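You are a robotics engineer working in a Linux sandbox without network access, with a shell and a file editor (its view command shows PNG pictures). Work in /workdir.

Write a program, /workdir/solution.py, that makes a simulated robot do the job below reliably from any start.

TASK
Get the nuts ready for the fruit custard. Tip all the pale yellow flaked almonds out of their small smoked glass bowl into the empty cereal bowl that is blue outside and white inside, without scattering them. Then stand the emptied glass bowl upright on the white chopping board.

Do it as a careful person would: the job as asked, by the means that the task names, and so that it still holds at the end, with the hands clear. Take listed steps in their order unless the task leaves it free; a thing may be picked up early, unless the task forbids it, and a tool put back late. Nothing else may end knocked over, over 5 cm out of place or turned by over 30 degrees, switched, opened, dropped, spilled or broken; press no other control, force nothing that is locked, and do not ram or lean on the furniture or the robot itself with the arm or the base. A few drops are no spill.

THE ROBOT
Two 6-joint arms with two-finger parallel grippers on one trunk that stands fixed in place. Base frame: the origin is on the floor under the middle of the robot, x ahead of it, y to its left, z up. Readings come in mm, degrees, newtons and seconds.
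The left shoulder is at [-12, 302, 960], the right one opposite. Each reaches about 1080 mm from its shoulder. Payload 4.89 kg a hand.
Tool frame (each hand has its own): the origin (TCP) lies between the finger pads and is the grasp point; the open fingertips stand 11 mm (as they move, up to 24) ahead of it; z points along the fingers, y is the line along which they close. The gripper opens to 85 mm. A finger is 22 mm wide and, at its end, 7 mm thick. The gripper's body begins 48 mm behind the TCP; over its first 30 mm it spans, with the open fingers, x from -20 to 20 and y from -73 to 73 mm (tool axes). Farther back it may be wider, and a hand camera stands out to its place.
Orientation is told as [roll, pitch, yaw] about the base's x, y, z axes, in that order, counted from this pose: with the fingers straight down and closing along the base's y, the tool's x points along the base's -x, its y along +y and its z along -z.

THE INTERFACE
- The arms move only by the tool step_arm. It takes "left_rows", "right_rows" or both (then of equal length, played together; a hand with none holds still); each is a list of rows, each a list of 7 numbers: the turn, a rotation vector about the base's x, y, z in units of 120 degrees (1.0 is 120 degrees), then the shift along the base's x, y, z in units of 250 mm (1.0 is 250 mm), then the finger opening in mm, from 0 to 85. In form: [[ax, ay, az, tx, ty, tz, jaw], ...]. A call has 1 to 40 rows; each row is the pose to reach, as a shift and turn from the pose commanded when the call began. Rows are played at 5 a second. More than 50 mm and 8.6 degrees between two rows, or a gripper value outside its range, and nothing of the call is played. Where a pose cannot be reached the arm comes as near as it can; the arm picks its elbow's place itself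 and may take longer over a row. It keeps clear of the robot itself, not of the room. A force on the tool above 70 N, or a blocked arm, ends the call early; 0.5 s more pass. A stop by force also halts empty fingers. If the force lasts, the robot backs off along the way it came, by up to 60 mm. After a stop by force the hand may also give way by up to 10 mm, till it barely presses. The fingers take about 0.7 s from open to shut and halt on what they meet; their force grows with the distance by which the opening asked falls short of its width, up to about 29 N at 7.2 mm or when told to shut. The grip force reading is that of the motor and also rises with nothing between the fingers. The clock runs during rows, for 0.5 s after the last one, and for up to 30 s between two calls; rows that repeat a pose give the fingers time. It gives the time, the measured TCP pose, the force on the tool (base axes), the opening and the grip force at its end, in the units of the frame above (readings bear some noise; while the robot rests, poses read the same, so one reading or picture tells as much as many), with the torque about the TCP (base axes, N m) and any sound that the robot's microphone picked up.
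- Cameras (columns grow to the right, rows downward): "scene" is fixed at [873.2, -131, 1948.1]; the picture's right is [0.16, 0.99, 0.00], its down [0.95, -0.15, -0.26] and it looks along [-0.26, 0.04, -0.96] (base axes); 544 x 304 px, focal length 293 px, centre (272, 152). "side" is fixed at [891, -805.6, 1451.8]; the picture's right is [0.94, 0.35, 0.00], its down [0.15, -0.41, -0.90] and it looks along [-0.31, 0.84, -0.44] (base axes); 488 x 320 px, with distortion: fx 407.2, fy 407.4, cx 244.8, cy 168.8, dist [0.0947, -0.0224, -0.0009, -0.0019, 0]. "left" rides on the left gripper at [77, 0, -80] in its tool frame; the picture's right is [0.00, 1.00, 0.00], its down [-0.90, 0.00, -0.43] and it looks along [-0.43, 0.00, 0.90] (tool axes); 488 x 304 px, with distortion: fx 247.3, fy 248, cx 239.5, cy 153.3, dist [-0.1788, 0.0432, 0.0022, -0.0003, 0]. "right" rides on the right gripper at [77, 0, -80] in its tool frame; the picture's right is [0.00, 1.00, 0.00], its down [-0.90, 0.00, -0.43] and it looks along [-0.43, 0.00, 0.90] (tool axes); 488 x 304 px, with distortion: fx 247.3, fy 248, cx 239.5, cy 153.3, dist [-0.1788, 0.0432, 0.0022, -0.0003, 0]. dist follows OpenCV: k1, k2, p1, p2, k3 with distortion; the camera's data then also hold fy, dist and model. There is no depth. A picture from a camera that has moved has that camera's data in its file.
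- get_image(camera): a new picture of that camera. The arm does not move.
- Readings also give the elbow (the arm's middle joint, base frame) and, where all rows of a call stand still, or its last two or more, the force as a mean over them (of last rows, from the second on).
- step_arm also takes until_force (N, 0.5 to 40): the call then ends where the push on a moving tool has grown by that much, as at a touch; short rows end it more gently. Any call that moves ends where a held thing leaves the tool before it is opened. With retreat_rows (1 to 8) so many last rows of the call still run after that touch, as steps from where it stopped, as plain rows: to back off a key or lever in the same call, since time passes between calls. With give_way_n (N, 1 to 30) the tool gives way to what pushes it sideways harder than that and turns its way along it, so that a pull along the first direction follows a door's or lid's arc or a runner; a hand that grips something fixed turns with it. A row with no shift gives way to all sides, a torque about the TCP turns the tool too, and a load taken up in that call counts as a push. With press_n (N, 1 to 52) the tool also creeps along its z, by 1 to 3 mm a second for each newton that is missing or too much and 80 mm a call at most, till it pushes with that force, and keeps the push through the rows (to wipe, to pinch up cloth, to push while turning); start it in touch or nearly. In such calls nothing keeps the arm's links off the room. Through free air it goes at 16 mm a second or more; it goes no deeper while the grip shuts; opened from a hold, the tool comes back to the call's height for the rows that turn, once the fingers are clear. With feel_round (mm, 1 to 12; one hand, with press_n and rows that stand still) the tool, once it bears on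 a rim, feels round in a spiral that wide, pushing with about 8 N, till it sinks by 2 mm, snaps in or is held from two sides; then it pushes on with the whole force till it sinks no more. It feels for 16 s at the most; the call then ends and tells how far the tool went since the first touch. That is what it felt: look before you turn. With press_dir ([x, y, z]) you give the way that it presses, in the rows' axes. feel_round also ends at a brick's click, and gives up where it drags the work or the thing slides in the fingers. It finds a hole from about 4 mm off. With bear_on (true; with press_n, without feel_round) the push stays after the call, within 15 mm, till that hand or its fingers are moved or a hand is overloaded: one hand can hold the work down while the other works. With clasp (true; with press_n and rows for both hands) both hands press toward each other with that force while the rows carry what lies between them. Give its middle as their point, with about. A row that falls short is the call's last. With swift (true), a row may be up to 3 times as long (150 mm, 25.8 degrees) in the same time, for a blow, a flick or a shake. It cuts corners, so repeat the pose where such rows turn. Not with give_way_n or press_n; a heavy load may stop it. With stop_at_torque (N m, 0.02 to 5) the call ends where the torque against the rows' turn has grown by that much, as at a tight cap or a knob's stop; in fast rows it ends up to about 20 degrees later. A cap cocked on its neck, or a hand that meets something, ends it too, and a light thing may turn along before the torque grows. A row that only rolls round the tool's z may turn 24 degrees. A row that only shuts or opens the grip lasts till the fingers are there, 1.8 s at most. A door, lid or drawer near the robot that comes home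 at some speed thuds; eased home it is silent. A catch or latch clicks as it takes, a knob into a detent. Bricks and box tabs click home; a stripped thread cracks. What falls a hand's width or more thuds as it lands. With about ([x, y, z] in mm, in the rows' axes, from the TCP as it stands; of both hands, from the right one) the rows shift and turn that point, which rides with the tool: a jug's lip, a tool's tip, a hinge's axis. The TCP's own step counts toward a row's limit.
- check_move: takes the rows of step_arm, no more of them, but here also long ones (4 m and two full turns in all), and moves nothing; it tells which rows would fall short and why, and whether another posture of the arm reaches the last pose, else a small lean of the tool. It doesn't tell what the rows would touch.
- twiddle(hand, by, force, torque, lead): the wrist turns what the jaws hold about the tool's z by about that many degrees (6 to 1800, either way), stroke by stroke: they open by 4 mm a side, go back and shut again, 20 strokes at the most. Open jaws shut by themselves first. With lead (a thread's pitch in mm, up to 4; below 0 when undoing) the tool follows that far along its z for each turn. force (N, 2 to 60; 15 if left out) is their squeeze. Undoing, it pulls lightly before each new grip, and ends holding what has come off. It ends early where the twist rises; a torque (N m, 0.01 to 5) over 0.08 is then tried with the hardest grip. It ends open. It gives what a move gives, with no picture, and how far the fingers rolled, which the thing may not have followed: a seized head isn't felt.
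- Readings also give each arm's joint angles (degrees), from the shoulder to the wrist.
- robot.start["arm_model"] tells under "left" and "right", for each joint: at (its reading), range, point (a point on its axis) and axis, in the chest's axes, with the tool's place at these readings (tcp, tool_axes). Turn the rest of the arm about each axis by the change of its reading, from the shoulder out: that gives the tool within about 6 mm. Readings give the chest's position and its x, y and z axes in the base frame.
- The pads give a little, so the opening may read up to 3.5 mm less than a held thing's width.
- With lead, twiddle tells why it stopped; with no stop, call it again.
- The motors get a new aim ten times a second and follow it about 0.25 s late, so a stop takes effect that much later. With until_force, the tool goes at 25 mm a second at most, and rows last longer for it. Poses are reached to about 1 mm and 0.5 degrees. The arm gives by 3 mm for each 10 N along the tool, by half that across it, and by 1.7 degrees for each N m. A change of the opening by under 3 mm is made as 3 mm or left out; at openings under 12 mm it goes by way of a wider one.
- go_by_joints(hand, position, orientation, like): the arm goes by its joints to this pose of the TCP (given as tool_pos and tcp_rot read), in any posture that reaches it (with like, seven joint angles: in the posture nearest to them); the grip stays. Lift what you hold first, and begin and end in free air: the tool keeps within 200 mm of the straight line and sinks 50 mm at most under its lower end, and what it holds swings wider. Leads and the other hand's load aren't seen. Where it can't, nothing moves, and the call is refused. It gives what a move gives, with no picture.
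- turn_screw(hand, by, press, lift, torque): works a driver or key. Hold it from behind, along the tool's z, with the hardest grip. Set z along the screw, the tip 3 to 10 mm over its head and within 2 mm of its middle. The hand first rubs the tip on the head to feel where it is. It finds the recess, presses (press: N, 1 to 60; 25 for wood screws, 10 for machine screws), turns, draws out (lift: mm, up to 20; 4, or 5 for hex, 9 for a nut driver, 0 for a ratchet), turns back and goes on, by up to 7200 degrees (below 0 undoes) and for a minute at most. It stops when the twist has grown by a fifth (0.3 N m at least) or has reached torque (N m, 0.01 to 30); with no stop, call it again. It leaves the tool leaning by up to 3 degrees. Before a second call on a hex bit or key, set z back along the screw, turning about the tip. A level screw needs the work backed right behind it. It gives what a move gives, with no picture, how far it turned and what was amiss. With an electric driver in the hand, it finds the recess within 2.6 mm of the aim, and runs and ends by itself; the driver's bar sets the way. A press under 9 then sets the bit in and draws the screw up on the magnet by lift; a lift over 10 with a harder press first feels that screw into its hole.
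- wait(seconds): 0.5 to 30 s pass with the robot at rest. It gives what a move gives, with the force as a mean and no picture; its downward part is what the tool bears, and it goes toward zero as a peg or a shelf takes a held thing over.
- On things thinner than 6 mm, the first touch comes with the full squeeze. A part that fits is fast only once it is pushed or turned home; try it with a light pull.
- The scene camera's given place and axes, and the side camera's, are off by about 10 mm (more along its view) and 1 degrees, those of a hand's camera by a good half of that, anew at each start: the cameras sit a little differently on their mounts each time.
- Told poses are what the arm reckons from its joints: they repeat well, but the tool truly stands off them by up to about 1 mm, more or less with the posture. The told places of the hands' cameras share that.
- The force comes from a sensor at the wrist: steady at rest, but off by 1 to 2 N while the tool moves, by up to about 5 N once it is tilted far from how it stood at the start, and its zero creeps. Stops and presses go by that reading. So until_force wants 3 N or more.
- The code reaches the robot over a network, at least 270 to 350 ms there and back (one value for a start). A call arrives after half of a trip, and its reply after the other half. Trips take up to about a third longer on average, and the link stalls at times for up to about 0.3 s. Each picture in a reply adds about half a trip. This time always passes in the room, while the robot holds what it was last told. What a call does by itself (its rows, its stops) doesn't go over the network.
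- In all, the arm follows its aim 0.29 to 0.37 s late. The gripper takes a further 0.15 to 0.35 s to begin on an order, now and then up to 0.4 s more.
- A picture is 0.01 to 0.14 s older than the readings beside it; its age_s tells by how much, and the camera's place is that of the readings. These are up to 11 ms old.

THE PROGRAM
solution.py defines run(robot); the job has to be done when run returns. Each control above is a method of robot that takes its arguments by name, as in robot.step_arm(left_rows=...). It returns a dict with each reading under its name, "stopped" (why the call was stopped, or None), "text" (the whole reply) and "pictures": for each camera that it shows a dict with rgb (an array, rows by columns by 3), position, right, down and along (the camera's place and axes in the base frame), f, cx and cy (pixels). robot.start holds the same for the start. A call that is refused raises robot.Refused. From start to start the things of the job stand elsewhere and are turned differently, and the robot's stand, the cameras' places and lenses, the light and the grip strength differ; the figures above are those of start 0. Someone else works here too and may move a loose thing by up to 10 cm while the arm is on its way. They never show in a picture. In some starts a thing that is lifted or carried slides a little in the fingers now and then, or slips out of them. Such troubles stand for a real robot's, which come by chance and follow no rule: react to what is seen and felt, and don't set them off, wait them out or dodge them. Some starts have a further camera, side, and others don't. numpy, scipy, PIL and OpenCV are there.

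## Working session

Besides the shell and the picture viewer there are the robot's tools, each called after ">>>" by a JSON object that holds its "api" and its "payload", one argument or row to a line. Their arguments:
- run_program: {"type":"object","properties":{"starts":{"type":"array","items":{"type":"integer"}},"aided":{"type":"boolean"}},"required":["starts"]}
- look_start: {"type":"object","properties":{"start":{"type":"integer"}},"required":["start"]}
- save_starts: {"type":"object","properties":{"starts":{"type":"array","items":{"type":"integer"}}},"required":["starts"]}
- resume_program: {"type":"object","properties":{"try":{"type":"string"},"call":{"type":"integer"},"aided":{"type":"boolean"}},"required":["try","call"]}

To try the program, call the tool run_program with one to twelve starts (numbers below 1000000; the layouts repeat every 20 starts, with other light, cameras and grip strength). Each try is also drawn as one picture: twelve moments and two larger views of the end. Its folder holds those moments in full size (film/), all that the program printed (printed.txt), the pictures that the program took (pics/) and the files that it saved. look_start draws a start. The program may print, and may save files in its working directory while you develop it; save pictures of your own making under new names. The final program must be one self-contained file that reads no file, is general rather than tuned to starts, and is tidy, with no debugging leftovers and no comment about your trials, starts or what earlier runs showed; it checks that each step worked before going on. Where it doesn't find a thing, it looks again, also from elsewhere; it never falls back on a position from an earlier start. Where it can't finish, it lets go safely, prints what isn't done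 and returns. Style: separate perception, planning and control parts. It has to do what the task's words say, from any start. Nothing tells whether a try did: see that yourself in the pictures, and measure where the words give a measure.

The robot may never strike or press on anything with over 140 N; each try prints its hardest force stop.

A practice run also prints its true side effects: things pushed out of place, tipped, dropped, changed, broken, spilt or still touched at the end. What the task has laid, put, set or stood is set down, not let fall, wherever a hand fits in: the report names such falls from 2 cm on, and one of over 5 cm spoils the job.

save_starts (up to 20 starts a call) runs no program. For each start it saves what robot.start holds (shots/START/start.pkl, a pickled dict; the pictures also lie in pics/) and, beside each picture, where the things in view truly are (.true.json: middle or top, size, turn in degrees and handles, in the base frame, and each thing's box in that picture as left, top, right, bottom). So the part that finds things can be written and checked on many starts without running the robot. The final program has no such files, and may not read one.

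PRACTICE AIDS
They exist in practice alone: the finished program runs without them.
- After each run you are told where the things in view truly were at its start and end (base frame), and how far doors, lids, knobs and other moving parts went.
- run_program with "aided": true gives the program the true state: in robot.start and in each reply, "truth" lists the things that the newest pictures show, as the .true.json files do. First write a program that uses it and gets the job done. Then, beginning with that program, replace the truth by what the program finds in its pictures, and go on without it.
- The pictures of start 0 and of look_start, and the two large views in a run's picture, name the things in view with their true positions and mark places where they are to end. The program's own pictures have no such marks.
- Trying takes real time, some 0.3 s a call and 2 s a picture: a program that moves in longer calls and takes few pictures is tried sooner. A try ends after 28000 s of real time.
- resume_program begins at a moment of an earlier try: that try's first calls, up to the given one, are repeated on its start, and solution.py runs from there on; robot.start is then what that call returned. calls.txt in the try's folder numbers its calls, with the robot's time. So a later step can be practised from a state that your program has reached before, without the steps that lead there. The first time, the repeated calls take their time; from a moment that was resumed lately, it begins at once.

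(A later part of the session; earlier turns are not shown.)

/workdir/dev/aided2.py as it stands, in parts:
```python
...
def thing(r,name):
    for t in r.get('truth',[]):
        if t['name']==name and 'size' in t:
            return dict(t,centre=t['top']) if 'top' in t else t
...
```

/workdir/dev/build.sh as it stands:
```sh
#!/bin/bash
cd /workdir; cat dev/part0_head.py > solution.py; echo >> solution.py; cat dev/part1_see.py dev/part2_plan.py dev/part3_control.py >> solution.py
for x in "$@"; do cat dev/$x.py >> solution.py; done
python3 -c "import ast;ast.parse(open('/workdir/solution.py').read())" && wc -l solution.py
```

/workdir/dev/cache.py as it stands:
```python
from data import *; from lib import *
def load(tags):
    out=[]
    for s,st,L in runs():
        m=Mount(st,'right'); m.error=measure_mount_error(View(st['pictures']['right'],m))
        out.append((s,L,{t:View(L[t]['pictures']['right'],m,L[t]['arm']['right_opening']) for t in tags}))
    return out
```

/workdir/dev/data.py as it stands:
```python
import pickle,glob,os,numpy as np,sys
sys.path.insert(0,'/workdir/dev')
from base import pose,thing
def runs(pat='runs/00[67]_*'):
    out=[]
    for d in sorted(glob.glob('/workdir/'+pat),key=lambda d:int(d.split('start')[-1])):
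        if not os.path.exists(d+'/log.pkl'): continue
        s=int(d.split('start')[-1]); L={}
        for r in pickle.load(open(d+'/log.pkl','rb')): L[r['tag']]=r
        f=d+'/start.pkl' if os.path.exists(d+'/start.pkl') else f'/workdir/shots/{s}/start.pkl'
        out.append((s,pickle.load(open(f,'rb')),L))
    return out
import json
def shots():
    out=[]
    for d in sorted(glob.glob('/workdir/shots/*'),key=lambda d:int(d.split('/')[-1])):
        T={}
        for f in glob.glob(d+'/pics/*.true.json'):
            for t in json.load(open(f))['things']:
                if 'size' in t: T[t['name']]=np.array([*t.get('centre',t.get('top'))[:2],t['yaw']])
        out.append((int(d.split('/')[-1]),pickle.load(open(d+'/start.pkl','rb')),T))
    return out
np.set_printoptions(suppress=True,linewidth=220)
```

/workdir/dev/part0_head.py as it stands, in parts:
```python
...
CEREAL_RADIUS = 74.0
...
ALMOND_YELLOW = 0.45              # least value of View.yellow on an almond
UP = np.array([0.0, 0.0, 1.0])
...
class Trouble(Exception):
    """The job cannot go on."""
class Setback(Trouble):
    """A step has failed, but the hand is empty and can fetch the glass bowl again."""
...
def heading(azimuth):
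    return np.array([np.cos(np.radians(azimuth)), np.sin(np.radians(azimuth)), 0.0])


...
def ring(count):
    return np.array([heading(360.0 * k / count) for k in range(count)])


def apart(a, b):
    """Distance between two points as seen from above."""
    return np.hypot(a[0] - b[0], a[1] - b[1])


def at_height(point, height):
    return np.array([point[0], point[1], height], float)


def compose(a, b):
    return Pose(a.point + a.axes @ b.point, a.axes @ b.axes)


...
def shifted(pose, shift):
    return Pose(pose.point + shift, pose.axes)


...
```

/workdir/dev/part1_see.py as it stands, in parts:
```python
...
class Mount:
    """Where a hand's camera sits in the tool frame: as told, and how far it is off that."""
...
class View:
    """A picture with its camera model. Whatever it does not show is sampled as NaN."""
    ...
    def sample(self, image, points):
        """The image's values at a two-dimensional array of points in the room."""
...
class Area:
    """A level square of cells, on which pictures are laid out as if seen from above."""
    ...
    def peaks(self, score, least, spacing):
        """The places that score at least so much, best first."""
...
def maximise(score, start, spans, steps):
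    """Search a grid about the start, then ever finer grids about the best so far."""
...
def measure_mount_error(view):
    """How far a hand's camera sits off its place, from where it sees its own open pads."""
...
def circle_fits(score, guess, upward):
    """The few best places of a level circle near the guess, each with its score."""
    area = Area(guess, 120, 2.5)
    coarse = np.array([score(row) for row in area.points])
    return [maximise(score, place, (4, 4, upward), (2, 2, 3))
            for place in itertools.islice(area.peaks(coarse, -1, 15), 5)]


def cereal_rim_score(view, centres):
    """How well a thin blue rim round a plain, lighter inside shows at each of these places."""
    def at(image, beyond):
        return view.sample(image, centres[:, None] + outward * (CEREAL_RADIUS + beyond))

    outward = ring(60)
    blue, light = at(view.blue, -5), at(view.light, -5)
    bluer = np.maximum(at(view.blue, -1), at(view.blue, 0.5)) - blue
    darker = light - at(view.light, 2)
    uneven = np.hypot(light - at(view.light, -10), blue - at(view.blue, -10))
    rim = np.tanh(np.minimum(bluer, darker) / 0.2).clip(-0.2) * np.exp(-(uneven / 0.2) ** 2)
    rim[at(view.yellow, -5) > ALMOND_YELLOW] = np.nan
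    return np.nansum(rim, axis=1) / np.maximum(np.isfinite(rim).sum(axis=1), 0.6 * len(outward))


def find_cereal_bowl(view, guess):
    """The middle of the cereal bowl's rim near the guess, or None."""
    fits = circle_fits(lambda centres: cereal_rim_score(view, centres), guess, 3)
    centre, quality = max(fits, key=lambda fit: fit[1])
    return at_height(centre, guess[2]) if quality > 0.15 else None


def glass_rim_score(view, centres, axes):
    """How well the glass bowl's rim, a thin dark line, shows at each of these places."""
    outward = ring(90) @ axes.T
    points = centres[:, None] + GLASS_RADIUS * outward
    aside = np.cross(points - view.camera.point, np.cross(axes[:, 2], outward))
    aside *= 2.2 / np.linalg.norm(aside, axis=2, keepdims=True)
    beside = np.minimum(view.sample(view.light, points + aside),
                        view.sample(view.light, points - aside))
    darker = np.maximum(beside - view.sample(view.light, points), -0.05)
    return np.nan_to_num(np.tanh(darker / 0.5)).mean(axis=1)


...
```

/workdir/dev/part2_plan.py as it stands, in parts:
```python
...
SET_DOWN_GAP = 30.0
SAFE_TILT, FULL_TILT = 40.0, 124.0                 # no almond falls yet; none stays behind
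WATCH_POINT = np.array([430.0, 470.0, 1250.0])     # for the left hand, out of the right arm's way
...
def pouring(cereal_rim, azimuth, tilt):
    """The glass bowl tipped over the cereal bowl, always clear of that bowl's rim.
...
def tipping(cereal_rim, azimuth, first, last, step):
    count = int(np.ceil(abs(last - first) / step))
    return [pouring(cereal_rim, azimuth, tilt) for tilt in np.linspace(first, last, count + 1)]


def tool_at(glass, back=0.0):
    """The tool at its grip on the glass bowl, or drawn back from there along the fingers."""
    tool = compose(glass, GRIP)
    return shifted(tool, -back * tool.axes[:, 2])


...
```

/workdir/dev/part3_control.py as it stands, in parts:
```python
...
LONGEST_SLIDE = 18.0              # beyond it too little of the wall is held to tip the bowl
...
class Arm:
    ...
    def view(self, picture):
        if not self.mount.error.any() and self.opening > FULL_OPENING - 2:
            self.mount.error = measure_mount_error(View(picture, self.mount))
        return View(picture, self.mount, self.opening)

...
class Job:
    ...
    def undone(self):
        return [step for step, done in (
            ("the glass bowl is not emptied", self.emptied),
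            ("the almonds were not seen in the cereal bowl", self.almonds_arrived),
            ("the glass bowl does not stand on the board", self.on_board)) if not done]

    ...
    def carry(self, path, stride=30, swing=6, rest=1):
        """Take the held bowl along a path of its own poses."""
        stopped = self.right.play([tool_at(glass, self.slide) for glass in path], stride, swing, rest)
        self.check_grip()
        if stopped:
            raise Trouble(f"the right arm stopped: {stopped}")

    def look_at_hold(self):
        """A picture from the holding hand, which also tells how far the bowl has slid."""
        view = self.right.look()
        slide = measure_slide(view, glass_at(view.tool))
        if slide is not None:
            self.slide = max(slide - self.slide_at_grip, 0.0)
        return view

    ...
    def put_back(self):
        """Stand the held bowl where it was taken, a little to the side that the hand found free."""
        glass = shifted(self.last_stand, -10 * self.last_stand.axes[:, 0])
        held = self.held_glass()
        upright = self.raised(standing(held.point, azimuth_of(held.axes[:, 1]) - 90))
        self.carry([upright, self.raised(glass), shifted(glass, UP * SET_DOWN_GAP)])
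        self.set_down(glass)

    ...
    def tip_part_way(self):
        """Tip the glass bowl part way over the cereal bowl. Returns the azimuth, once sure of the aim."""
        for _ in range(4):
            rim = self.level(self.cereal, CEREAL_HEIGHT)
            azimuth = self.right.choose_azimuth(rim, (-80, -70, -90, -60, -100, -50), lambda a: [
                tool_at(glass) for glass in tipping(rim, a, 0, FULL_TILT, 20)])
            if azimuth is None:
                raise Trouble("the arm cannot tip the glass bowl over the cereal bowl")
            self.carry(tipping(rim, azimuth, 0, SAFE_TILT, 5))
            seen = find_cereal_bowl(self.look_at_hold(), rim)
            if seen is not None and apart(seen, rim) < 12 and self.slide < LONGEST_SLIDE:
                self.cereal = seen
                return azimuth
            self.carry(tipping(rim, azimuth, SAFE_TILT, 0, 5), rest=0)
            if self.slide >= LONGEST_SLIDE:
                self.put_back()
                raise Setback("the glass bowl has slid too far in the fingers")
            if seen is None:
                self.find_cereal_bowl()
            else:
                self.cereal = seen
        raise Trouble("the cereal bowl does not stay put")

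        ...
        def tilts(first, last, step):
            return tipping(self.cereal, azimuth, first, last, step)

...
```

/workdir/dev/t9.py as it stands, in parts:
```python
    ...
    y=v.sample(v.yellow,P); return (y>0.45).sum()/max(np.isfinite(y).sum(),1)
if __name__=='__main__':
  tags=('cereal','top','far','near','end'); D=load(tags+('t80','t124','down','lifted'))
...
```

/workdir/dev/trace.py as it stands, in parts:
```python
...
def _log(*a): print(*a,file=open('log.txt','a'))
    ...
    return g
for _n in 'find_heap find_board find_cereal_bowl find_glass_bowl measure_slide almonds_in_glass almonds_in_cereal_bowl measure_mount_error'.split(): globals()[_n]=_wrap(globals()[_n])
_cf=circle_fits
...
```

View /workdir/pics/a.png

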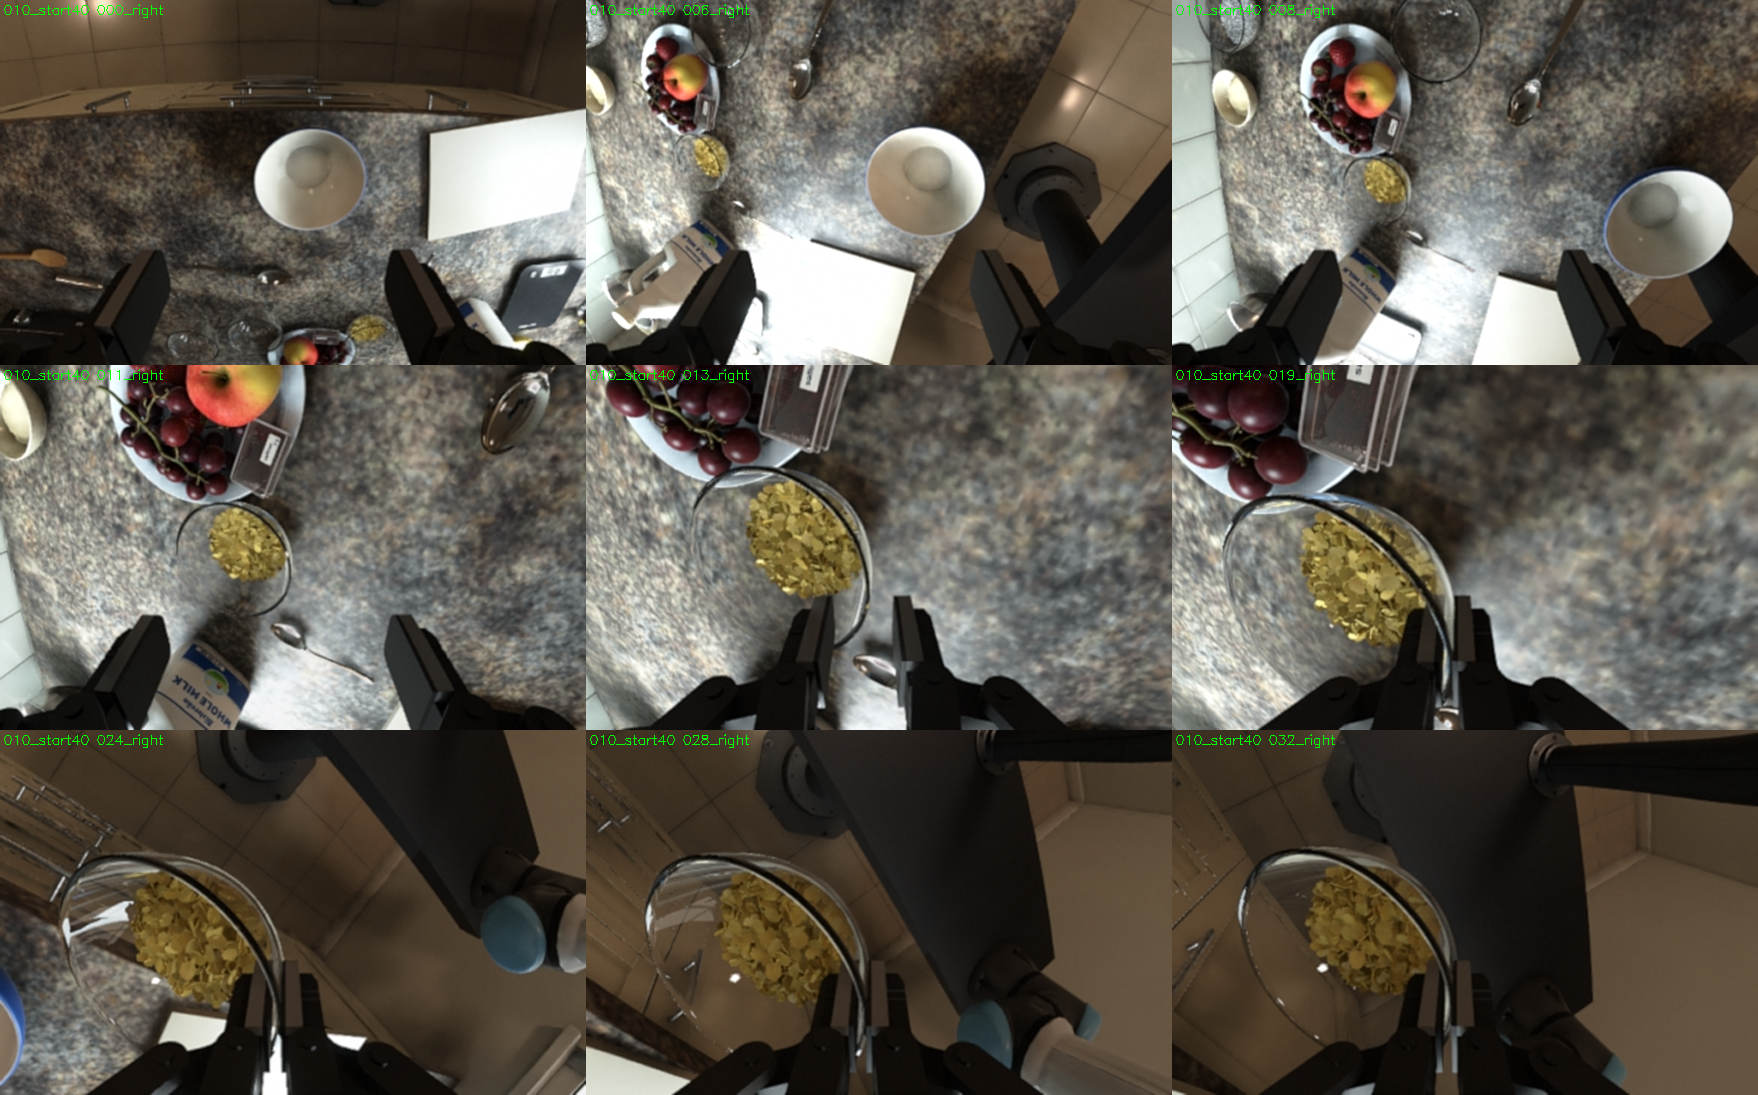

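```bash
cd /workdir && cat >> dev/data.py <<'E'
import cv2
def pic(f):
    p=json.load(open(f[:-4]+'.json')); p['rgb']=cv2.imread(f)[...,::-1].copy(); return p
E
cat runs/010_start40/pics/006_right.json; cat > dev/t13.py <<'E'
from cache import *; import time,sys
RG=ring(60)
def make(tb,tl,pl,w,least,deep):
  R=74
  def f(view, centres):
    def at(image,r): return view.sample(image, centres[:,None]+RG*(R+r))
    blue,light=at(view.blue,-5),at(view.light,-5)
    bluer=np.maximum(at(view.blue,-1),at(view.blue,.5))-blue
    darker=light-at(view.light,2)
    uneven=np.hypot(light-at(view.light,-deep),blue-at(view.blue,-deep))
    e=np.tanh(darker/tl).clip(-.3)*(1-w+w*np.tanh(bluer/tb).clip(0))*np.exp(-(uneven/pl)**2)
    e[at(view.yellow,-5)>0.45]=np.nan
    return np.nansum(e,axis=1)/np.maximum(np.isfinite(e).sum(axis=1),least*60)
  return f
def rep(f,v,true,reach):
    A=Area(true+[1,1,0],reach,3)
    S=np.array([f(v,r) for r in A.points])
    fits=[maximise(lambda c:f(v,c),p,(4,4,3),(2,2,3)) for p in itertools.islice(A.peaks(S,-1,20),5)]
    T=[q for p,q in fits if apart(p,true)<15] or [0]
    F=[q for p,q in fits if apart(p,true)>=(15 if reach<200 else 40)] or [0]
    return max(T),max(F)
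def extra(d,names,c):
    st=pickle.load(open('/workdir/shots/0/start.pkl','rb')); m=Mount(st,'right'); m.error=measure_mount_error(View(pic(d+'/pics/000_right.png'),m))
    return [(View(pic(f'{d}/pics/{n}_right.png'),m,op),np.array([*c,968.])) for n,op in names]
if __name__=='__main__':
  D=load(('cereal','t40'))
  C=lambda L:np.array([*thing(L['cereal'],'cereal bowl')['centre'][:2],968.])
  full=[(V['cereal'],C(L)) for s,L,V in D[::2]]+extra('/workdir/runs/010_start40',[('006',85),('008',85)],(573,-250))
  part=[(V['t40'],C(L)) for s,L,V in D]
  neg=[(v,np.array([350,-100,968.])) for v,c in extra('/workdir/runs/010_start40',[('024',4),('028',4),('032',4)],(573,-250))]
  for par in [(.1,.2,.2,.5,.8,10),(.1,.2,.2,.3,.8,10),(.1,.2,.2,.7,.8,10),(.1,.3,.3,.5,.8,16),(.05,.2,.2,1,.8,10)]:
    f=make(*par); t0=time.time()
    A=np.array([rep(f,v,c,300) for v,c in full]); B=np.array([rep(f,v,c,110) for v,c in part]); N=np.array([rep(f,v,c,200) for v,c in neg])
    print(par,'full',np.sort(A[:,0])[:3].round(2),np.sort(A[:,1])[-3:].round(2),A[-2:].round(2).ravel(),'part',np.sort(B[:,0])[:3].round(2),np.sort(B[:,1])[-3:].round(2),'neg',N.max().round(2),round(time.time()-t0),flush=True)
E
cd dev && python3 t13.py
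```

```text
{"position": [592.4, -411.6, 1303.8], "right": [-0.9082, -0.301, -0.2908], "down": [-0.403, 0.8161, 0.4141], "along": [0.1127, 0.4934, -0.8625], "f": 247.3, "cx": 239.5, "cy": 153.3, "fy": 248.0, "dist": [-0.1788, 0.0432, 0.0022, -0.0003, 0], "model": "radial", "age_s": 0.035}(0.1, 0.2, 0.2, 0.5, 0.8, 10) full [0.36 0.43 0.46] [0.23 0.23 0.25] [0.36 0.25 0.46 0.23] part [0.21 0.21 0.22] [0.17 0.18 0.18] neg 0.27 24
(0.1, 0.2, 0.2, 0.3, 0.8, 10) full [0.42 0.44 0.54] [0.3 0.3 0.3] [0.42 0.29 0.54 0.3 ] part [0.22 0.22 0.23] [0.22 0.23 0.23] neg 0.29 24
(0.1, 0.2, 0.2, 0.7, 0.8, 10) full [0.32 0.38 0.41] [0.18 0.18 0.24] [0.32 0.24 0.38 0.17] part [0.21 0.21 0.21] [0.14 0.14 0.15] neg 0.26 23
(0.1, 0.3, 0.3, 0.5, 0.8, 16) full [0.32 0.4  0.44] [0.19 0.19 0.21] [0.32 0.21 0.44 0.16] part [0.18 0.2  0.22] [0.16 0.16 0.18] neg 0.25 23
(0.05, 0.2, 0.2, 1, 0.8, 10) full [0.35 0.37 0.44] [0.17 0.18 0.25] [0.37 0.25 0.35 0.15] part [0.21 0.22 0.22] [0.15 0.15 0.16] neg 0.27 23
```

```bash
cd /workdir && cat > dev/t14.py <<'E'
from t13 import *
(v,c),=extra('/workdir/runs/010_start40',[('006',85)],(573,-250))
f=make(.1,.2,.2,.5,.8,10)
p,q=maximise(lambda x:f(v,x),c,(6,6,9),(2,2,3)); print(p,q)
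for name,im in (('light',v.light),('blue',v.blue),('yellow',v.yellow)):
    print(name)
    for r in (-14,-10,-7,-5,-3,-1,0,1,2,4,6):
        print(f'{r:3d}',' '.join('%5.2f'%x for x in v.sample(im,(p+ring(18)*(74+r))[None])[0]))
E
cd dev && python3 t14.py
```

```text
[ 575.25 -251.75  977.  ] 0.3604200998942057
light
-14  5.00  5.01  4.95  4.91  4.85  4.81  4.78  4.80  4.95  5.23  5.46  5.54  5.56  5.55  5.52  5.37  5.20  5.04
-10  5.00  5.01  4.96  4.92  4.88  4.83  4.80  4.83  5.03  5.30  5.51  5.56  5.56  5.56  5.56  5.47  5.25  5.09
 -7  5.03  5.06  5.01  5.02  5.00  4.97  5.00  5.04  5.14  5.38  5.53  5.56  5.56  5.56  5.56  5.54  5.35  5.15
 -5  5.15  5.16  5.11  5.14  5.12  5.07  5.07  5.05  5.05  5.28  5.50  5.56  5.56  5.56  5.56  5.56  5.41  5.24
 -3  5.24  5.21  5.20  5.20  5.16  5.08  5.05  4.90  4.58  4.79  5.11  5.41  5.51  5.56  5.55  5.54  5.46  5.35
 -1  5.17  5.15  5.21  5.22  5.14  5.05  5.04  4.77  4.10  4.22  4.24  4.67  5.09  5.32  5.38  5.35  5.28  5.17
  0  5.14  5.14  5.21  5.23  5.12  5.03  5.04  4.76  4.03  4.12  3.90  4.20  4.60  4.98  5.06  5.04  5.02  4.97
  1  5.13  5.14  5.21  5.25  5.11  5.01  5.04  4.80  4.01  4.09  3.84  4.01  4.01  4.50  4.61  4.60  4.75  4.81
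  2  5.14  5.16  5.22  5.27  5.12  5.00  5.05  4.85  4.01  4.09  3.82  3.99  3.53  4.03  4.09  4.22  4.59  4.76
  4  5.15  5.20  5.25  5.30  5.13  4.98  5.05  4.92  4.01  4.09  3.83  3.96  3.24  3.62  3.49  4.01  4.53  4.76
  6  5.14  5.20  5.28  5.30  5.16  4.97  5.03  4.77  4.03  4.09  3.80  3.86  3.26  3.53  3.48  4.16  4.45  4.79
blue
-14 -0.33 -0.33 -0.37 -0.37 -0.35 -0.31 -0.27 -0.24 -0.16 -0.07 -0.03 -0.01 -0.00 -0.01 -0.04 -0.10 -0.16 -0.26
-10 -0.32 -0.32 -0.35 -0.34 -0.31 -0.27 -0.24 -0.20 -0.12 -0.06 -0.02 -0.00  0.00 -0.00 -0.01 -0.06 -0.14 -0.23
 -7 -0.28 -0.25 -0.25 -0.20 -0.16 -0.13 -0.12 -0.09 -0.05 -0.04 -0.02  0.00  0.00 -0.00 -0.00 -0.03 -0.13 -0.21
 -5 -0.16 -0.12 -0.09 -0.06 -0.04 -0.04 -0.05 -0.03 -0.00 -0.01 -0.01  0.00  0.00  0.00  0.00 -0.02 -0.11 -0.16
 -3 -0.01  0.03  0.03  0.04  0.03  0.00 -0.03 -0.01 -0.04 -0.03  0.00  0.01  0.01  0.00  0.00 -0.01 -0.07 -0.06
 -1  0.10  0.10  0.09  0.07  0.06  0.01 -0.05 -0.05 -0.22 -0.22 -0.08  0.03  0.06  0.03  0.03  0.02  0.01  0.04
  0  0.11  0.10  0.09  0.07  0.05 -0.00 -0.06 -0.07 -0.33 -0.33 -0.20  0.02  0.10  0.05  0.06  0.06  0.05  0.08
  1  0.10  0.10  0.08  0.06  0.05 -0.01 -0.07 -0.09 -0.41 -0.41 -0.30 -0.04  0.14  0.06  0.10  0.11  0.08  0.10
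  2  0.07  0.08  0.07  0.04  0.04 -0.01 -0.08 -0.11 -0.44 -0.44 -0.35 -0.09  0.10  0.03  0.11  0.14  0.08  0.07
  4  0.03  0.06  0.05  0.03  0.02 -0.02 -0.09 -0.13 -0.46 -0.45 -0.37 -0.17 -0.10 -0.23 -0.08  0.07  0.03  0.01
  6  0.02  0.06  0.04  0.04  0.01 -0.01 -0.09 -0.18 -0.45 -0.45 -0.34 -0.27 -0.21 -0.40 -0.33 -0.03  0.01 -0.01
yellow
-14  0.12  0.11  0.11  0.11  0.11  0.12  0.13  0.15  0.11  0.02 -0.02 -0.04 -0.05 -0.04 -0.01  0.05  0.11  0.13
-10  0.11  0.11  0.11  0.10  0.09  0.11  0.12  0.13  0.07  0.01 -0.03 -0.05 -0.05 -0.05 -0.04  0.01  0.09  0.11
 -7  0.10  0.09  0.07  0.06  0.05  0.07  0.06  0.04 -0.00 -0.01 -0.03 -0.05 -0.05 -0.05 -0.05 -0.02  0.08  0.11
 -5  0.07  0.04  0.01 -0.00 -0.01 -0.01 -0.00 -0.02 -0.05 -0.04 -0.04 -0.05 -0.05 -0.05 -0.05 -0.03  0.06  0.10
 -3 -0.04 -0.08 -0.08 -0.09 -0.08 -0.05 -0.02 -0.04 -0.02 -0.02 -0.05 -0.06 -0.06 -0.05 -0.05 -0.04  0.02  0.01
 -1 -0.15 -0.15 -0.14 -0.12 -0.11 -0.06 -0.00 -0.00  0.05  0.05  0.01 -0.08 -0.11 -0.08 -0.08 -0.07 -0.06 -0.09
  0 -0.16 -0.15 -0.14 -0.12 -0.10 -0.05  0.01  0.02  0.08  0.08  0.05 -0.07 -0.15 -0.10 -0.11 -0.11 -0.10 -0.13
  1 -0.15 -0.15 -0.13 -0.11 -0.10 -0.04  0.02  0.04  0.11  0.09  0.07 -0.01 -0.19 -0.11 -0.15 -0.16 -0.13 -0.15
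  2 -0.12 -0.13 -0.12 -0.09 -0.09 -0.04  0.03  0.06  0.12  0.10  0.09  0.04 -0.15 -0.08 -0.16 -0.19 -0.13 -0.12
  4 -0.08 -0.11 -0.10 -0.08 -0.07 -0.03  0.04  0.08  0.12  0.12  0.10  0.08  0.05  0.08  0.00 -0.12 -0.08 -0.06
  6 -0.07 -0.11 -0.09 -0.09 -0.06 -0.04  0.04  0.11  0.12  0.13  0.11  0.08  0.11  0.12  0.11 -0.02 -0.06 -0.04
```

```bash
cd /workdir && cat > dev/t15.py <<'E'
from t13 import *
def make(tb,tl,pl,least,mix):
  R=74
  def f(view, centres):
    def at(image,r): return view.sample(image, centres[:,None]+RG*(R+r))
    bluer=np.maximum(at(view.blue,-1),at(view.blue,.5))-at(view.blue,-6)
    l6,l12,l18=at(view.light,-6),at(view.light,-12),at(view.light,-18)
    darker=l6-at(view.light,2)
    uneven=np.abs(l6-2*l12+l18)
    a,b=np.tanh(bluer/tb),np.tanh(darker/tl)
    e=(mix*np.maximum(a,b)+(1-mix)*np.minimum(a,b))*np.exp(-(uneven/pl)**2)
    e[at(view.yellow,-6)>0.45]=np.nan
    return np.nansum(e,axis=1)/np.maximum(np.isfinite(e).sum(axis=1),least*60)
  return f
if __name__=='__main__':
  D=load(('cereal','t40'))
  C=lambda L:np.array([*thing(L['cereal'],'cereal bowl')['centre'][:2],968.])
  full=[(V['cereal'],C(L)) for s,L,V in D[::2]]+extra('/workdir/runs/010_start40',[('006',85),('008',85)],(573,-250))
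  part=[(V['t40'],C(L)) for s,L,V in D]
  neg=[(v,np.array([350,-100,968.])) for v,c in extra('/workdir/runs/010_start40',[('024',4),('028',4),('032',4)],(573,-250))]
  for par in [(.15,.3,.2,.8,1),(.15,.3,.2,.8,.7),(.15,.3,.2,.8,.5),(.15,.3,.12,.8,.7),(.2,.5,.2,.8,.7),(.1,.5,.2,.8,.7),(.15,.3,.3,.8,.7)]:
    f=make(*par); t0=time.time()
    A=np.array([rep(f,v,c,300) for v,c in full]); B=np.array([rep(f,v,c,110) for v,c in part]); N=np.array([rep(f,v,c,200) for v,c in neg])
    print(par,'full',np.sort(A[:,0])[:3].round(2),np.sort(A[:,1])[-3:].round(2),A[-2:].round(2).ravel(),'part',np.sort(B[:,0])[:3].round(2),np.sort(B[:,1])[-3:].round(2),'neg',N.max().round(2),round(time.time()-t0),flush=True)
E
cd dev && python3 t15.py
```

```text
(0.15, 0.3, 0.2, 0.8, 1) full [0.83 0.93 0.93] [0.38 0.39 0.42] [0.93 0.39 0.83 0.31] part [0.25 0.28 0.28] [0.3  0.32 0.33] neg 0.35 21
(0.15, 0.3, 0.2, 0.8, 0.7) full [0.62 0.66 0.67] [0.25 0.26 0.31] [0.66 0.31 0.62 0.21] part [0.23 0.26 0.26] [0.2  0.21 0.21] neg 0.3 20
(0.15, 0.3, 0.2, 0.8, 0.5) full [0.49 0.5  0.52] [0.19 0.2  0.25] [0.49 0.25 0.5  0.17] part [0.23 0.24 0.25] [0.14 0.15 0.16] neg 0.27 19
(0.15, 0.3, 0.12, 0.8, 0.7) full [0.55 0.6  0.64] [0.21 0.21 0.27] [0.6  0.27 0.55 0.19] part [0.2  0.24 0.24] [0.17 0.17 0.17] neg 0.25 22
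(0.2, 0.5, 0.2, 0.8, 0.7) full [0.59 0.64 0.65] [0.24 0.24 0.24] [0.64 0.24 0.59 0.16] part [0.22 0.24 0.24] [0.17 0.17 0.2 ] neg 0.26 21
(0.1, 0.5, 0.2, 0.8, 0.7) full [0.63 0.69 0.7 ] [0.25 0.27 0.27] [0.7  0.27 0.63 0.18] part [0.23 0.26 0.26] [0.19 0.2  0.21] neg 0.29 21
(0.15, 0.3, 0.3, 0.8, 0.7) full [0.67 0.68 0.69] [0.3  0.32 0.32] [0.68 0.32 0.67 0.24] part [0.25 0.26 0.27] [0.23 0.23 0.23] neg 0.32 24
```

```bash
cd /workdir && python3 - <<'E'
p='dev/part1_see.py'; s=open(p).read()
a=s.index('def cereal_rim_score('); b=s.index('def glass_rim_score(')
s=s[:a]+'''def cereal_rim_score(view, centres):
    """How much of a rim shows at each place: a plain inside that ends in blue or in the dark."""
    def at(image, beyond):
        return view.sample(image, centres[:, None] + outward * (CEREAL_RADIUS + beyond))

    outward = ring(60)
    inside = [at(view.light, beyond) for beyond in (-6, -12, -18)]
    plain = np.exp(-((inside[0] - 2 * inside[1] + inside[2]) / 0.2) ** 2)
    bluer = np.tanh((np.maximum(at(view.blue, -1), at(view.blue, 0.5)) - at(view.blue, -6)) / 0.15)
    darker = np.tanh((inside[0] - at(view.light, 2)) / 0.4)
    rim = plain * (0.7 * np.maximum(bluer, darker) + 0.3 * np.minimum(bluer, darker))
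    return np.nan_to_num(rim * (at(view.yellow, -6) < ALMOND_YELLOW)).mean(axis=1)


def find_cereal_bowl(view, guess):
    """The middle of the cereal bowl's rim near the guess, if nearly all of that rim shows."""
    fits = circle_fits(lambda centres: cereal_rim_score(view, centres), guess, 3)
    centre, quality = max(fits, key=lambda fit: fit[1])
    return at_height(centre, guess[2]) if quality > 0.38 else None


def confirm_cereal_bowl(view, expected):
    """The middle of the cereal bowl's rim, if a good part of it shows just where expected."""
    centre, quality = maximise(lambda centres: cereal_rim_score(view, centres),
                               expected, (8, 8, 3), (2, 2, 3))
    return at_height(centre, expected[2]) if quality > 0.14 else None


'''+s[b:]
open(p,'w').write(s)
p='dev/part3_control.py'; s=open(p).read()
old=s[s.index("            seen = find_cereal_bowl(self.look_at_hold(), rim)"):s.index('        raise Trouble("the cereal bowl does not stay put")')]
s=s.replace(old,'''            seen = confirm_cereal_bowl(self.look_at_hold(), rim)
            if seen is not None and self.slide < LONGEST_SLIDE:
                self.cereal = seen
                return azimuth
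            self.carry(tipping(rim, azimuth, SAFE_TILT, 0, 5), rest=0)
            if self.slide >= LONGEST_SLIDE:
                self.put_back()
                raise Setback("the glass bowl has slid too far in the fingers")
            self.find_cereal_bowl()
''')
open(p,'w').write(s)
E
cat > dev/t16.py <<'E'
from cache import *
rng=np.random.default_rng(0)
T=[];F=[]
for s,L,V in load(('t40',)):
    c=np.array([*thing(L['cereal'],'cereal bowl')['centre'][:2],968.]); v=V['t40']
    q=lambda e: maximise(lambda x:cereal_rim_score(v,x),e,(8,8,3),(2,2,3))[1]
    T.append(q(c))
    for k in range(30):
        d=rng.uniform(25,100); F.append((d,q(c+heading(rng.uniform(0,360))*d)))
print(np.sort(T).round(2)); F=np.array(F)
for lo in (25,35,50,70): 
    k=(F[:,0]>=lo)&(F[:,0]<lo*1.43); print(lo,np.percentile(F[k,1],[50,90,99,100]).round(2),(F[k,1]>.14).mean().round(3))
E
cd dev && python3 t16.py; cd .. && sed -i "s/find_cereal_bowl find_glass_bowl/find_cereal_bowl confirm_cereal_bowl find_glass_bowl/" dev/trace.py && cat >> dev/trace.py <<'E'
_cc=confirm_cereal_bowl
def confirm_cereal_bowl(v,e):
    _log('      confirm %.2f'%maximise(lambda x:cereal_rim_score(v,x),e,(8,8,3),(2,2,3))[1]); return _cc(v,e)
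E
dev/build.sh trace
```

```text
[0.18 0.2  0.21 0.21 0.21 0.21 0.22 0.22 0.22 0.22 0.23 0.23 0.24 0.24 0.25 0.25 0.26 0.26 0.27 0.27 0.27 0.29 0.3 ]
25 [0.07 0.1  0.12 0.12] 0.0
35 [0.06 0.09 0.11 0.11] 0.0
50 [0.06 0.1  0.13 0.13] 0.0
70 [0.06 0.1  0.13 0.15] 0.003
925 solution.py
```

```bash
cd /workdir && cat > dev/t17.py <<'E'
from data import *; from lib import *
st=pickle.load(open('/workdir/shots/2/start.pkl','rb')); m=Mount(st,'right'); p=dict(st['pictures']['right'])
c=np.array([570,-250,968.])
for up,fw in ((0,0),(30,0),(0,-20),(30,-20),(30,20)):
  o=[]
  for th in (0,10,20,25,30,35,40,50):
    G=shifted(pouring(c,-60,th),UP*up+heading(-60)*fw); cam=compose(tool_at(G),m.told)
    p.update(position=cam.point,right=cam.axes[:,0],down=cam.axes[:,1],along=cam.axes[:,2]); v=View(p,m,4)
    P=c+ring(120)*74; ok=np.isfinite(v.sample(v.light,P[None])[0])
    def off(centre):
        d=P-cam.point; d/=np.linalg.norm(d,axis=1)[:,None]; return np.linalg.norm(np.cross(centre-cam.point,d),axis=1)
    a=ok&(off(G.point+G.axes@[0,0,-36])>36); b=a&(off(G.point+G.axes@[0,0,-15])>52)
    o.append(f'{th}:{a.mean():.2f}/{b.mean():.2f}')
  print(up,fw,*o)
E
cd dev && python3 t17.py
```

```text
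0 0 0:0.64/0.47 10:0.64/0.46 20:0.58/0.49 25:0.56/0.52 30:0.47/0.44 35:0.37/0.33 40:0.30/0.26 50:0.23/0.19
30 0 0:0.64/0.51 10:0.65/0.48 20:0.68/0.49 25:0.69/0.51 30:0.64/0.52 35:0.59/0.55 40:0.41/0.37 50:0.29/0.24
0 -20 0:0.62/0.43 10:0.62/0.47 20:0.57/0.52 25:0.42/0.38 30:0.33/0.29 35:0.28/0.23 40:0.23/0.18 50:0.20/0.15
30 -20 0:0.62/0.47 10:0.66/0.47 20:0.71/0.51 25:0.67/0.53 30:0.54/0.48 35:0.40/0.35 40:0.33/0.28 50:0.27/0.17
30 20 0:0.59/0.52 10:0.68/0.53 20:0.68/0.51 25:0.69/0.50 30:0.70/0.51 35:0.63/0.52 40:0.59/0.53 50:0.38/0.34
```

```bash
cd /workdir && python3 - <<'E'
p='dev/part2_plan.py'; s=open(p).read()
s=s.replace("SAFE_TILT, FULL_TILT = 40.0, 124.0                 # no almond falls yet; none stays behind",
"CHECK_TILT = 25.0                                  # the camera then sees most of the cereal bowl\nFULL_TILT = 124.0                                  # no almond stays behind")
open(p,'w').write(s)
p='dev/part3_control.py'; s=open(p).read()
s=s.replace("SAFE_TILT","CHECK_TILT").replace("tilts(CHECK_TILT, 70, 3) + tilts(70, FULL_TILT, 2)","tilts(CHECK_TILT, 65, 4) + tilts(65, FULL_TILT, 2.15)")
open(p,'w').write(s)
p='dev/part1_see.py'; s=open(p).read()
s=s.replace("if quality > 0.14 else None","if quality > 0.18 else None")
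open(p,'w').write(s)
E
dev/build.sh trace
cat > dev/sum.py <<'E'
import sys,glob,re
for d in sorted(sum((glob.glob('/workdir/runs/'+p+'*') for p in sys.argv[1:]),[]),key=lambda d:(d.split('/')[-1][:3],int(d.split('start')[-1]))):
    try: L=open(d+'/log.txt').read().split('\n')
    except Exception: print(d,'nolog'); continue
    o=[];prev=''
    for l in L:
        w=l.split()
        if not w: continue
        if w[0]=='find_cereal_bowl': o.append('C'+'/'.join(prev.split()[1:3]))
        elif w[0]=='confirm': o.append('c'+w[1])
        elif w[0]=='fits': lastfit=w
        elif w[0]=='find_glass_bowl': o.append('G'+'/'.join(lastfit[1:3])+('z'+re.findall(r'[-\d.]+',l)[2] if 'None' not in l else 'None'))
        elif w[0]=='find_board': o.append('B'+prev.split()[1])
        elif w[0]=='measure_slide': o.append('s'+w[1][:4])
        elif w[0]=='almonds_in_glass' and float(w[1])<.2: o.append('a'+w[1])
        elif w[0]=='almonds_in_cereal_bowl': o.append('A'+w[1])
        elif w[0]=='right' and 'stopped' in l: o.append('touch'+re.findall(r'[-\d.]+',l)[3])
        prev=l
    print(d.split('/')[-1],*o)
E
```

```text
926 solution.py
```

>>> {"api": "run_program", "payload": {
  "starts": [40,41,42,44,45,46,47,48,49,50]
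}}

```text
start 40: the program ran to its end; ended at 78 s after 33 calls; force stops 0; side effects: none; picture: runs/011_start40/film.png
truly, at the start (base frame, mm): smoked glass bowl middle [939.0, -108.0, 926.0], turned -90.0 degrees; cereal bowl middle [573.0, -250.0, 934.0], turned 153.0 degrees; chopping board top [587.0, 99.0, 912.0], turned -79.0 degrees; chopping board middle [587.0, 99.0, 906.0], turned -79.0 degrees
truly, at the end (base frame, mm): smoked glass bowl middle [585.0, 107.0, 938.0], turned -91.0 degrees; cereal bowl middle [573.0, -250.0, 934.0], turned 153.0 degrees; chopping board top [587.0, 99.0, 912.0], turned -79.0 degrees; spoon middle [782.0, -365.0, 909.0], turned 85.0 degrees; fluted glass bowl middle [909.0, -343.0, 928.0], turned -90.0 degrees
truly, parts that move: top counter drawer slides from 0 (shut) to 475 (open) mm: 0 at the start, 0 to 0 on the way, 0 at the end; kitchen scale tare button slides from 0 (shut) to 2 (open) mm: -0 at the start, -0 to -0 on the way, -0 at the end
Done: the almonds are in the cereal bowl and the glass bowl stands on the board.

start 41: the program ran to its end; ended at 77 s after 33 calls; force stops 0; side effects: none; picture: runs/011_start41/film.png
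truly, at the start (base frame, mm): smoked glass bowl middle [889.0, -159.0, 926.0], turned -90.0 degrees; cereal bowl middle [552.0, -189.0, 934.0], turned -75.0 degrees; chopping board top [545.0, 97.0, 912.0], turned -105.0 degrees; chopping board middle [545.0, 97.0, 906.0], turned -105.0 degrees; kitchen scale tare button middle [758.0, 189.0, 919.0], slid to -0.0 (shut 0.0, open 2.0); lid middle [888.0, 68.0, 1139.0], turned -24.0 degrees
truly, at the end (base frame, mm): smoked glass bowl middle [545.0, 93.0, 938.0], turned -94.0 degrees; cereal bowl middle [552.0, -189.0, 934.0], turned -75.0 degrees; chopping board top [545.0, 97.0, 912.0], turned -105.0 degrees; spoon middle [732.0, -415.0, 909.0], turned 85.0 degrees; fluted glass bowl middle [859.0, -394.0, 928.0], turned -90.0 degrees; teaspoon middle [768.0, -65.0, 907.0], turned -10.0 degrees; saffron box lid middle [897.0, -249.0, 930.0], turned -92.0 degrees; saffron box middle [896.0, -248.0, 925.0], turned -92.0 degrees
truly, parts that move: kitchen scale tare button slides from 0 (shut) to 2 (open) mm: -0 at the start, -0 to -0 on the way, -0 at the end; top counter drawer slides from 0 (shut) to 475 (open) mm: 0 at the start, 0 to 0 on the way, 0 at the end
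Done: the almonds are in the cereal bowl and the glass bowl stands on the board.

start 42: the program ran to its end; ended at 79 s after 33 calls; force stops 0; side effects: none; picture: runs/011_start42/film.png
truly, at the start (base frame, mm): smoked glass bowl middle [839.0, -108.0, 926.0], turned -90.0 degrees; cereal bowl middle [457.0, -213.0, 934.0], turned 160.0 degrees; chopping board top [499.0, 96.0, 912.0], turned 78.0 degrees; chopping board middle [499.0, 96.0, 906.0], turned 78.0 degrees; lid middle [838.0, 118.0, 1139.0], turned -24.0 degrees; kitchen scale tare button middle [708.0, 239.0, 919.0], slid to -0.0 (shut 0.0, open 2.0)
truly, at the end (base frame, mm): smoked glass bowl middle [495.0, 99.0, 938.0], turned -90.0 degrees; cereal bowl middle [457.0, -213.0, 934.0], turned 160.0 degrees; chopping board top [499.0, 96.0, 912.0], turned 78.0 degrees; spoon middle [682.0, -365.0, 909.0], turned 85.0 degrees; fluted glass bowl middle [809.0, -343.0, 928.0], turned -90.0 degrees
truly, parts that move: kitchen scale tare button slides from 0 (shut) to 2 (open) mm: -0 at the start, -0 to -0 on the way, -0 at the end; top counter drawer slides from 0 (shut) to 475 (open) mm: 0 at the start, 0 to 0 on the way, 0 at the end
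Done: the almonds are in the cereal bowl and the glass bowl stands on the board.

start 44: the program ran to its end; ended at 80 s after 33 calls; force stops 0; side effects: none; picture: runs/011_start44/film.png
truly, at the start (base frame, mm): smoked glass bowl middle [889.0, -158.0, 926.0], turned -90.0 degrees; cereal bowl middle [589.0, -342.0, 934.0], turned -6.0 degrees; chopping board top [562.0, 186.0, 912.0], turned -70.0 degrees; chopping board middle [562.0, 186.0, 906.0], turned -70.0 degrees
truly, at the end (base frame, mm): smoked glass bowl middle [560.0, 189.0, 938.0], turned -81.0 degrees; cereal bowl middle [589.0, -342.0, 934.0], turned -6.0 degrees; chopping board top [562.0, 186.0, 912.0], turned -70.0 degrees; spoon middle [732.0, -415.0, 909.0], turned 85.0 degrees; fluted glass bowl middle [859.0, -393.0, 928.0], turned -90.0 degrees; fluted glass bowl middle [900.0, -525.0, 928.0], turned -83.0 degrees
truly, parts that move: top counter drawer slides from 0 (shut) to 475 (open) mm: 0 at the start, 0 to 0 on the way, 0 at the end; kitchen scale tare button slides from 0 (shut) to 2 (open) mm: -0 at the start, -0 to -0 on the way, -0 at the end
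Done: the almonds are in the cereal bowl and the glass bowl stands on the board.

start 45: the program ran to its end; ended at 80 s after 33 calls; force stops 0; side effects: none; picture: runs/011_start45/film.png
truly, at the start (base frame, mm): smoked glass bowl middle [889.0, -108.0, 926.0], turned -90.0 degrees; cereal bowl middle [545.0, -237.0, 934.0], turned -132.0 degrees; chopping board top [533.0, 242.0, 912.0], turned 100.0 degrees; chopping board middle [533.0, 242.0, 906.0], turned 100.0 degrees
truly, at the end (base frame, mm): smoked glass bowl middle [531.0, 243.0, 938.0], turned -86.0 degrees; cereal bowl middle [545.0, -237.0, 934.0], turned -132.0 degrees; chopping board top [533.0, 242.0, 912.0], turned 100.0 degrees; spoon middle [732.0, -365.0, 909.0], turned 85.0 degrees; fluted glass bowl middle [859.0, -343.0, 928.0], turned -90.0 degrees; chopping board middle [533.0, 242.0, 906.0], turned 100.0 degrees
truly, parts that move: top counter drawer slides from 0 (shut) to 475 (open) mm: 0 at the start, 0 to 0 on the way, 0 at the end; kitchen scale tare button slides from 0 (shut) to 2 (open) mm: -0 at the start, -0 to -0 on the way, -0 at the end
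Done: the almonds are in the cereal bowl and the glass bowl stands on the board.

start 46: the program ran to its end; ended at 77 s after 33 calls; force stops 0; side effects: none; picture: runs/011_start46/film.png
truly, at the start (base frame, mm): smoked glass bowl middle [839.0, -58.0, 926.0], turned -90.0 degrees; cereal bowl middle [494.0, -102.0, 934.0], turned -167.0 degrees; chopping board top [525.0, 170.0, 912.0], turned -90.0 degrees; chopping board middle [525.0, 170.0, 906.0], turned -90.0 degrees; lid middle [838.0, 168.0, 1139.0], turned -24.0 degrees
truly, at the end (base frame, mm): smoked glass bowl middle [520.0, 170.0, 938.0], turned -88.0 degrees; cereal bowl middle [494.0, -102.0, 934.0], turned -167.0 degrees; chopping board top [525.0, 170.0, 912.0], turned -90.0 degrees; spoon middle [682.0, -315.0, 909.0], turned 85.0 degrees; fluted glass bowl middle [809.0, -293.0, 928.0], turned -90.0 degrees; saffron box lid middle [847.0, -149.0, 930.0], turned -92.0 degrees; teaspoon middle [718.0, 35.0, 907.0], turned -10.0 degrees; saffron box middle [846.0, -148.0, 925.0], turned -92.0 degrees; apple middle [880.0, -202.0, 944.0], turned -90.0 degrees
truly, parts that move: top counter drawer slides from 0 (shut) to 475 (open) mm: 0 at the start, 0 to 0 on the way, 0 at the end; kitchen scale tare button slides from 0 (shut) to 2 (open) mm: -0 at the start, -0 to -0 on the way, -0 at the end
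Done: the almonds are in the cereal bowl and the glass bowl stands on the board.

start 47: the program ran to its end; ended at 78 s after 33 calls; force stops 0; side effects: none; picture: runs/011_start47/film.png
truly, at the start (base frame, mm): smoked glass bowl middle [889.0, -108.0, 926.0], turned -90.0 degrees; cereal bowl middle [506.0, -146.0, 934.0], turned -81.0 degrees; chopping board top [575.0, 120.0, 912.0], turned -90.0 degrees; chopping board middle [575.0, 120.0, 906.0], turned -90.0 degrees
truly, at the end (base frame, mm): smoked glass bowl middle [579.0, 120.0, 938.0], turned -90.0 degrees; cereal bowl middle [506.0, -146.0, 934.0], turned -81.0 degrees; chopping board top [575.0, 120.0, 912.0], turned -90.0 degrees; spoon middle [732.0, -365.0, 909.0], turned 85.0 degrees
truly, parts that move: top counter drawer slides from 0 (shut) to 475 (open) mm: 0 at the start, 0 to 0 on the way, 0 at the end; kitchen scale tare button slides from 0 (shut) to 2 (open) mm: -0 at the start, -0 to -0 on the way, -0 at the end
Done: the almonds are in the cereal bowl and the glass bowl stands on the board.

start 48: the program ran to its end; ended at 79 s after 33 calls; force stops 0; side effects: none; picture: runs/011_start48/film.png
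truly, at the start (base frame, mm): smoked glass bowl middle [889.0, -109.0, 926.0], turned -90.0 degrees; cereal bowl middle [540.0, -134.0, 934.0], turned -83.0 degrees; chopping board top [537.0, 215.0, 912.0], turned -86.0 degrees; chopping board middle [537.0, 215.0, 906.0], turned -86.0 degrees
truly, at the end (base frame, mm): smoked glass bowl middle [536.0, 220.0, 938.0], turned -82.0 degrees; cereal bowl middle [540.0, -134.0, 934.0], turned -83.0 degrees; chopping board top [537.0, 215.0, 912.0], turned -86.0 degrees; spoon middle [732.0, -365.0, 909.0], turned 85.0 degrees; teaspoon middle [768.0, -15.0, 907.0], turned -10.0 degrees; fluted glass bowl middle [859.0, -344.0, 928.0], turned -90.0 degrees; saffron box lid middle [897.0, -199.0, 930.0], turned -92.0 degrees; chopping board middle [537.0, 215.0, 906.0], turned -86.0 degrees; saffron box middle [896.0, -198.0, 925.0], turned -92.0 degrees
truly, parts that move: kitchen scale tare button slides from 0 (shut) to 2 (open) mm: -0 at the start, -0 to -0 on the way, -0 at the end; top counter drawer slides from 0 (shut) to 475 (open) mm: 0 at the start, 0 to 0 on the way, 0 at the end
Done: the almonds are in the cereal bowl and the glass bowl stands on the board.

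start 49: the program ran to its end; ended at 77 s after 33 calls; force stops 0; side effects: none; picture: runs/011_start49/film.png
truly, at the start (base frame, mm): smoked glass bowl middle [939.0, -159.0, 926.0], turned -90.0 degrees; cereal bowl middle [545.0, -138.0, 934.0], turned 178.0 degrees; chopping board top [615.0, 138.0, 912.0], turned -83.0 degrees
truly, at the end (base frame, mm): smoked glass bowl middle [609.0, 140.0, 938.0], turned -94.0 degrees; cereal bowl middle [545.0, -138.0, 934.0], turned 178.0 degrees; chopping board top [615.0, 138.0, 912.0], turned -83.0 degrees; spoon middle [782.0, -415.0, 909.0], turned 85.0 degrees; teaspoon middle [818.0, -65.0, 907.0], turned -10.0 degrees
truly, parts that move: kitchen scale tare button slides from 0 (shut) to 2 (open) mm: -0 at the start, -0 to -0 on the way, -0 at the end; top counter drawer slides from 0 (shut) to 475 (open) mm: 0 at the start, 0 to 0 on the way, 0 at the end
Done: the almonds are in the cereal bowl and the glass bowl stands on the board.

start 50: the program ran to its end; ended at 81 s after 33 calls; force stops 0; side effects: none; picture: runs/011_start50/film.png
truly, at the start (base frame, mm): smoked glass bowl middle [939.0, -159.0, 926.0], turned -90.0 degrees; cereal bowl middle [641.0, -316.0, 934.0], turned -14.0 degrees; chopping board top [583.0, 223.0, 912.0], turned 79.0 degrees; chopping board middle [583.0, 223.0, 906.0], turned 79.0 degrees
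truly, at the end (base frame, mm): smoked glass bowl middle [584.0, 224.0, 938.0], turned -82.0 degrees; cereal bowl middle [641.0, -316.0, 934.0], turned -14.0 degrees; chopping board top [583.0, 223.0, 912.0], turned 79.0 degrees; spoon middle [782.0, -415.0, 909.0], turned 85.0 degrees; fluted glass bowl middle [909.0, -394.0, 928.0], turned -90.0 degrees; fluted glass bowl middle [950.0, -525.0, 928.0], turned -83.0 degrees; saffron box lid middle [947.0, -249.0, 930.0], turned -92.0 degrees; apple middle [980.0, -303.0, 944.0], turned -90.0 degrees
truly, parts that move: top counter drawer slides from 0 (shut) to 475 (open) mm: 0 at the start, 0 to 0 on the way, 0 at the end; kitchen scale tare button slides from 0 (shut) to 2 (open) mm: -0 at the start, -0 to -0 on the way, -0 at the end
Done: the almonds are in the cereal bowl and the glass bowl stands on the board.
```

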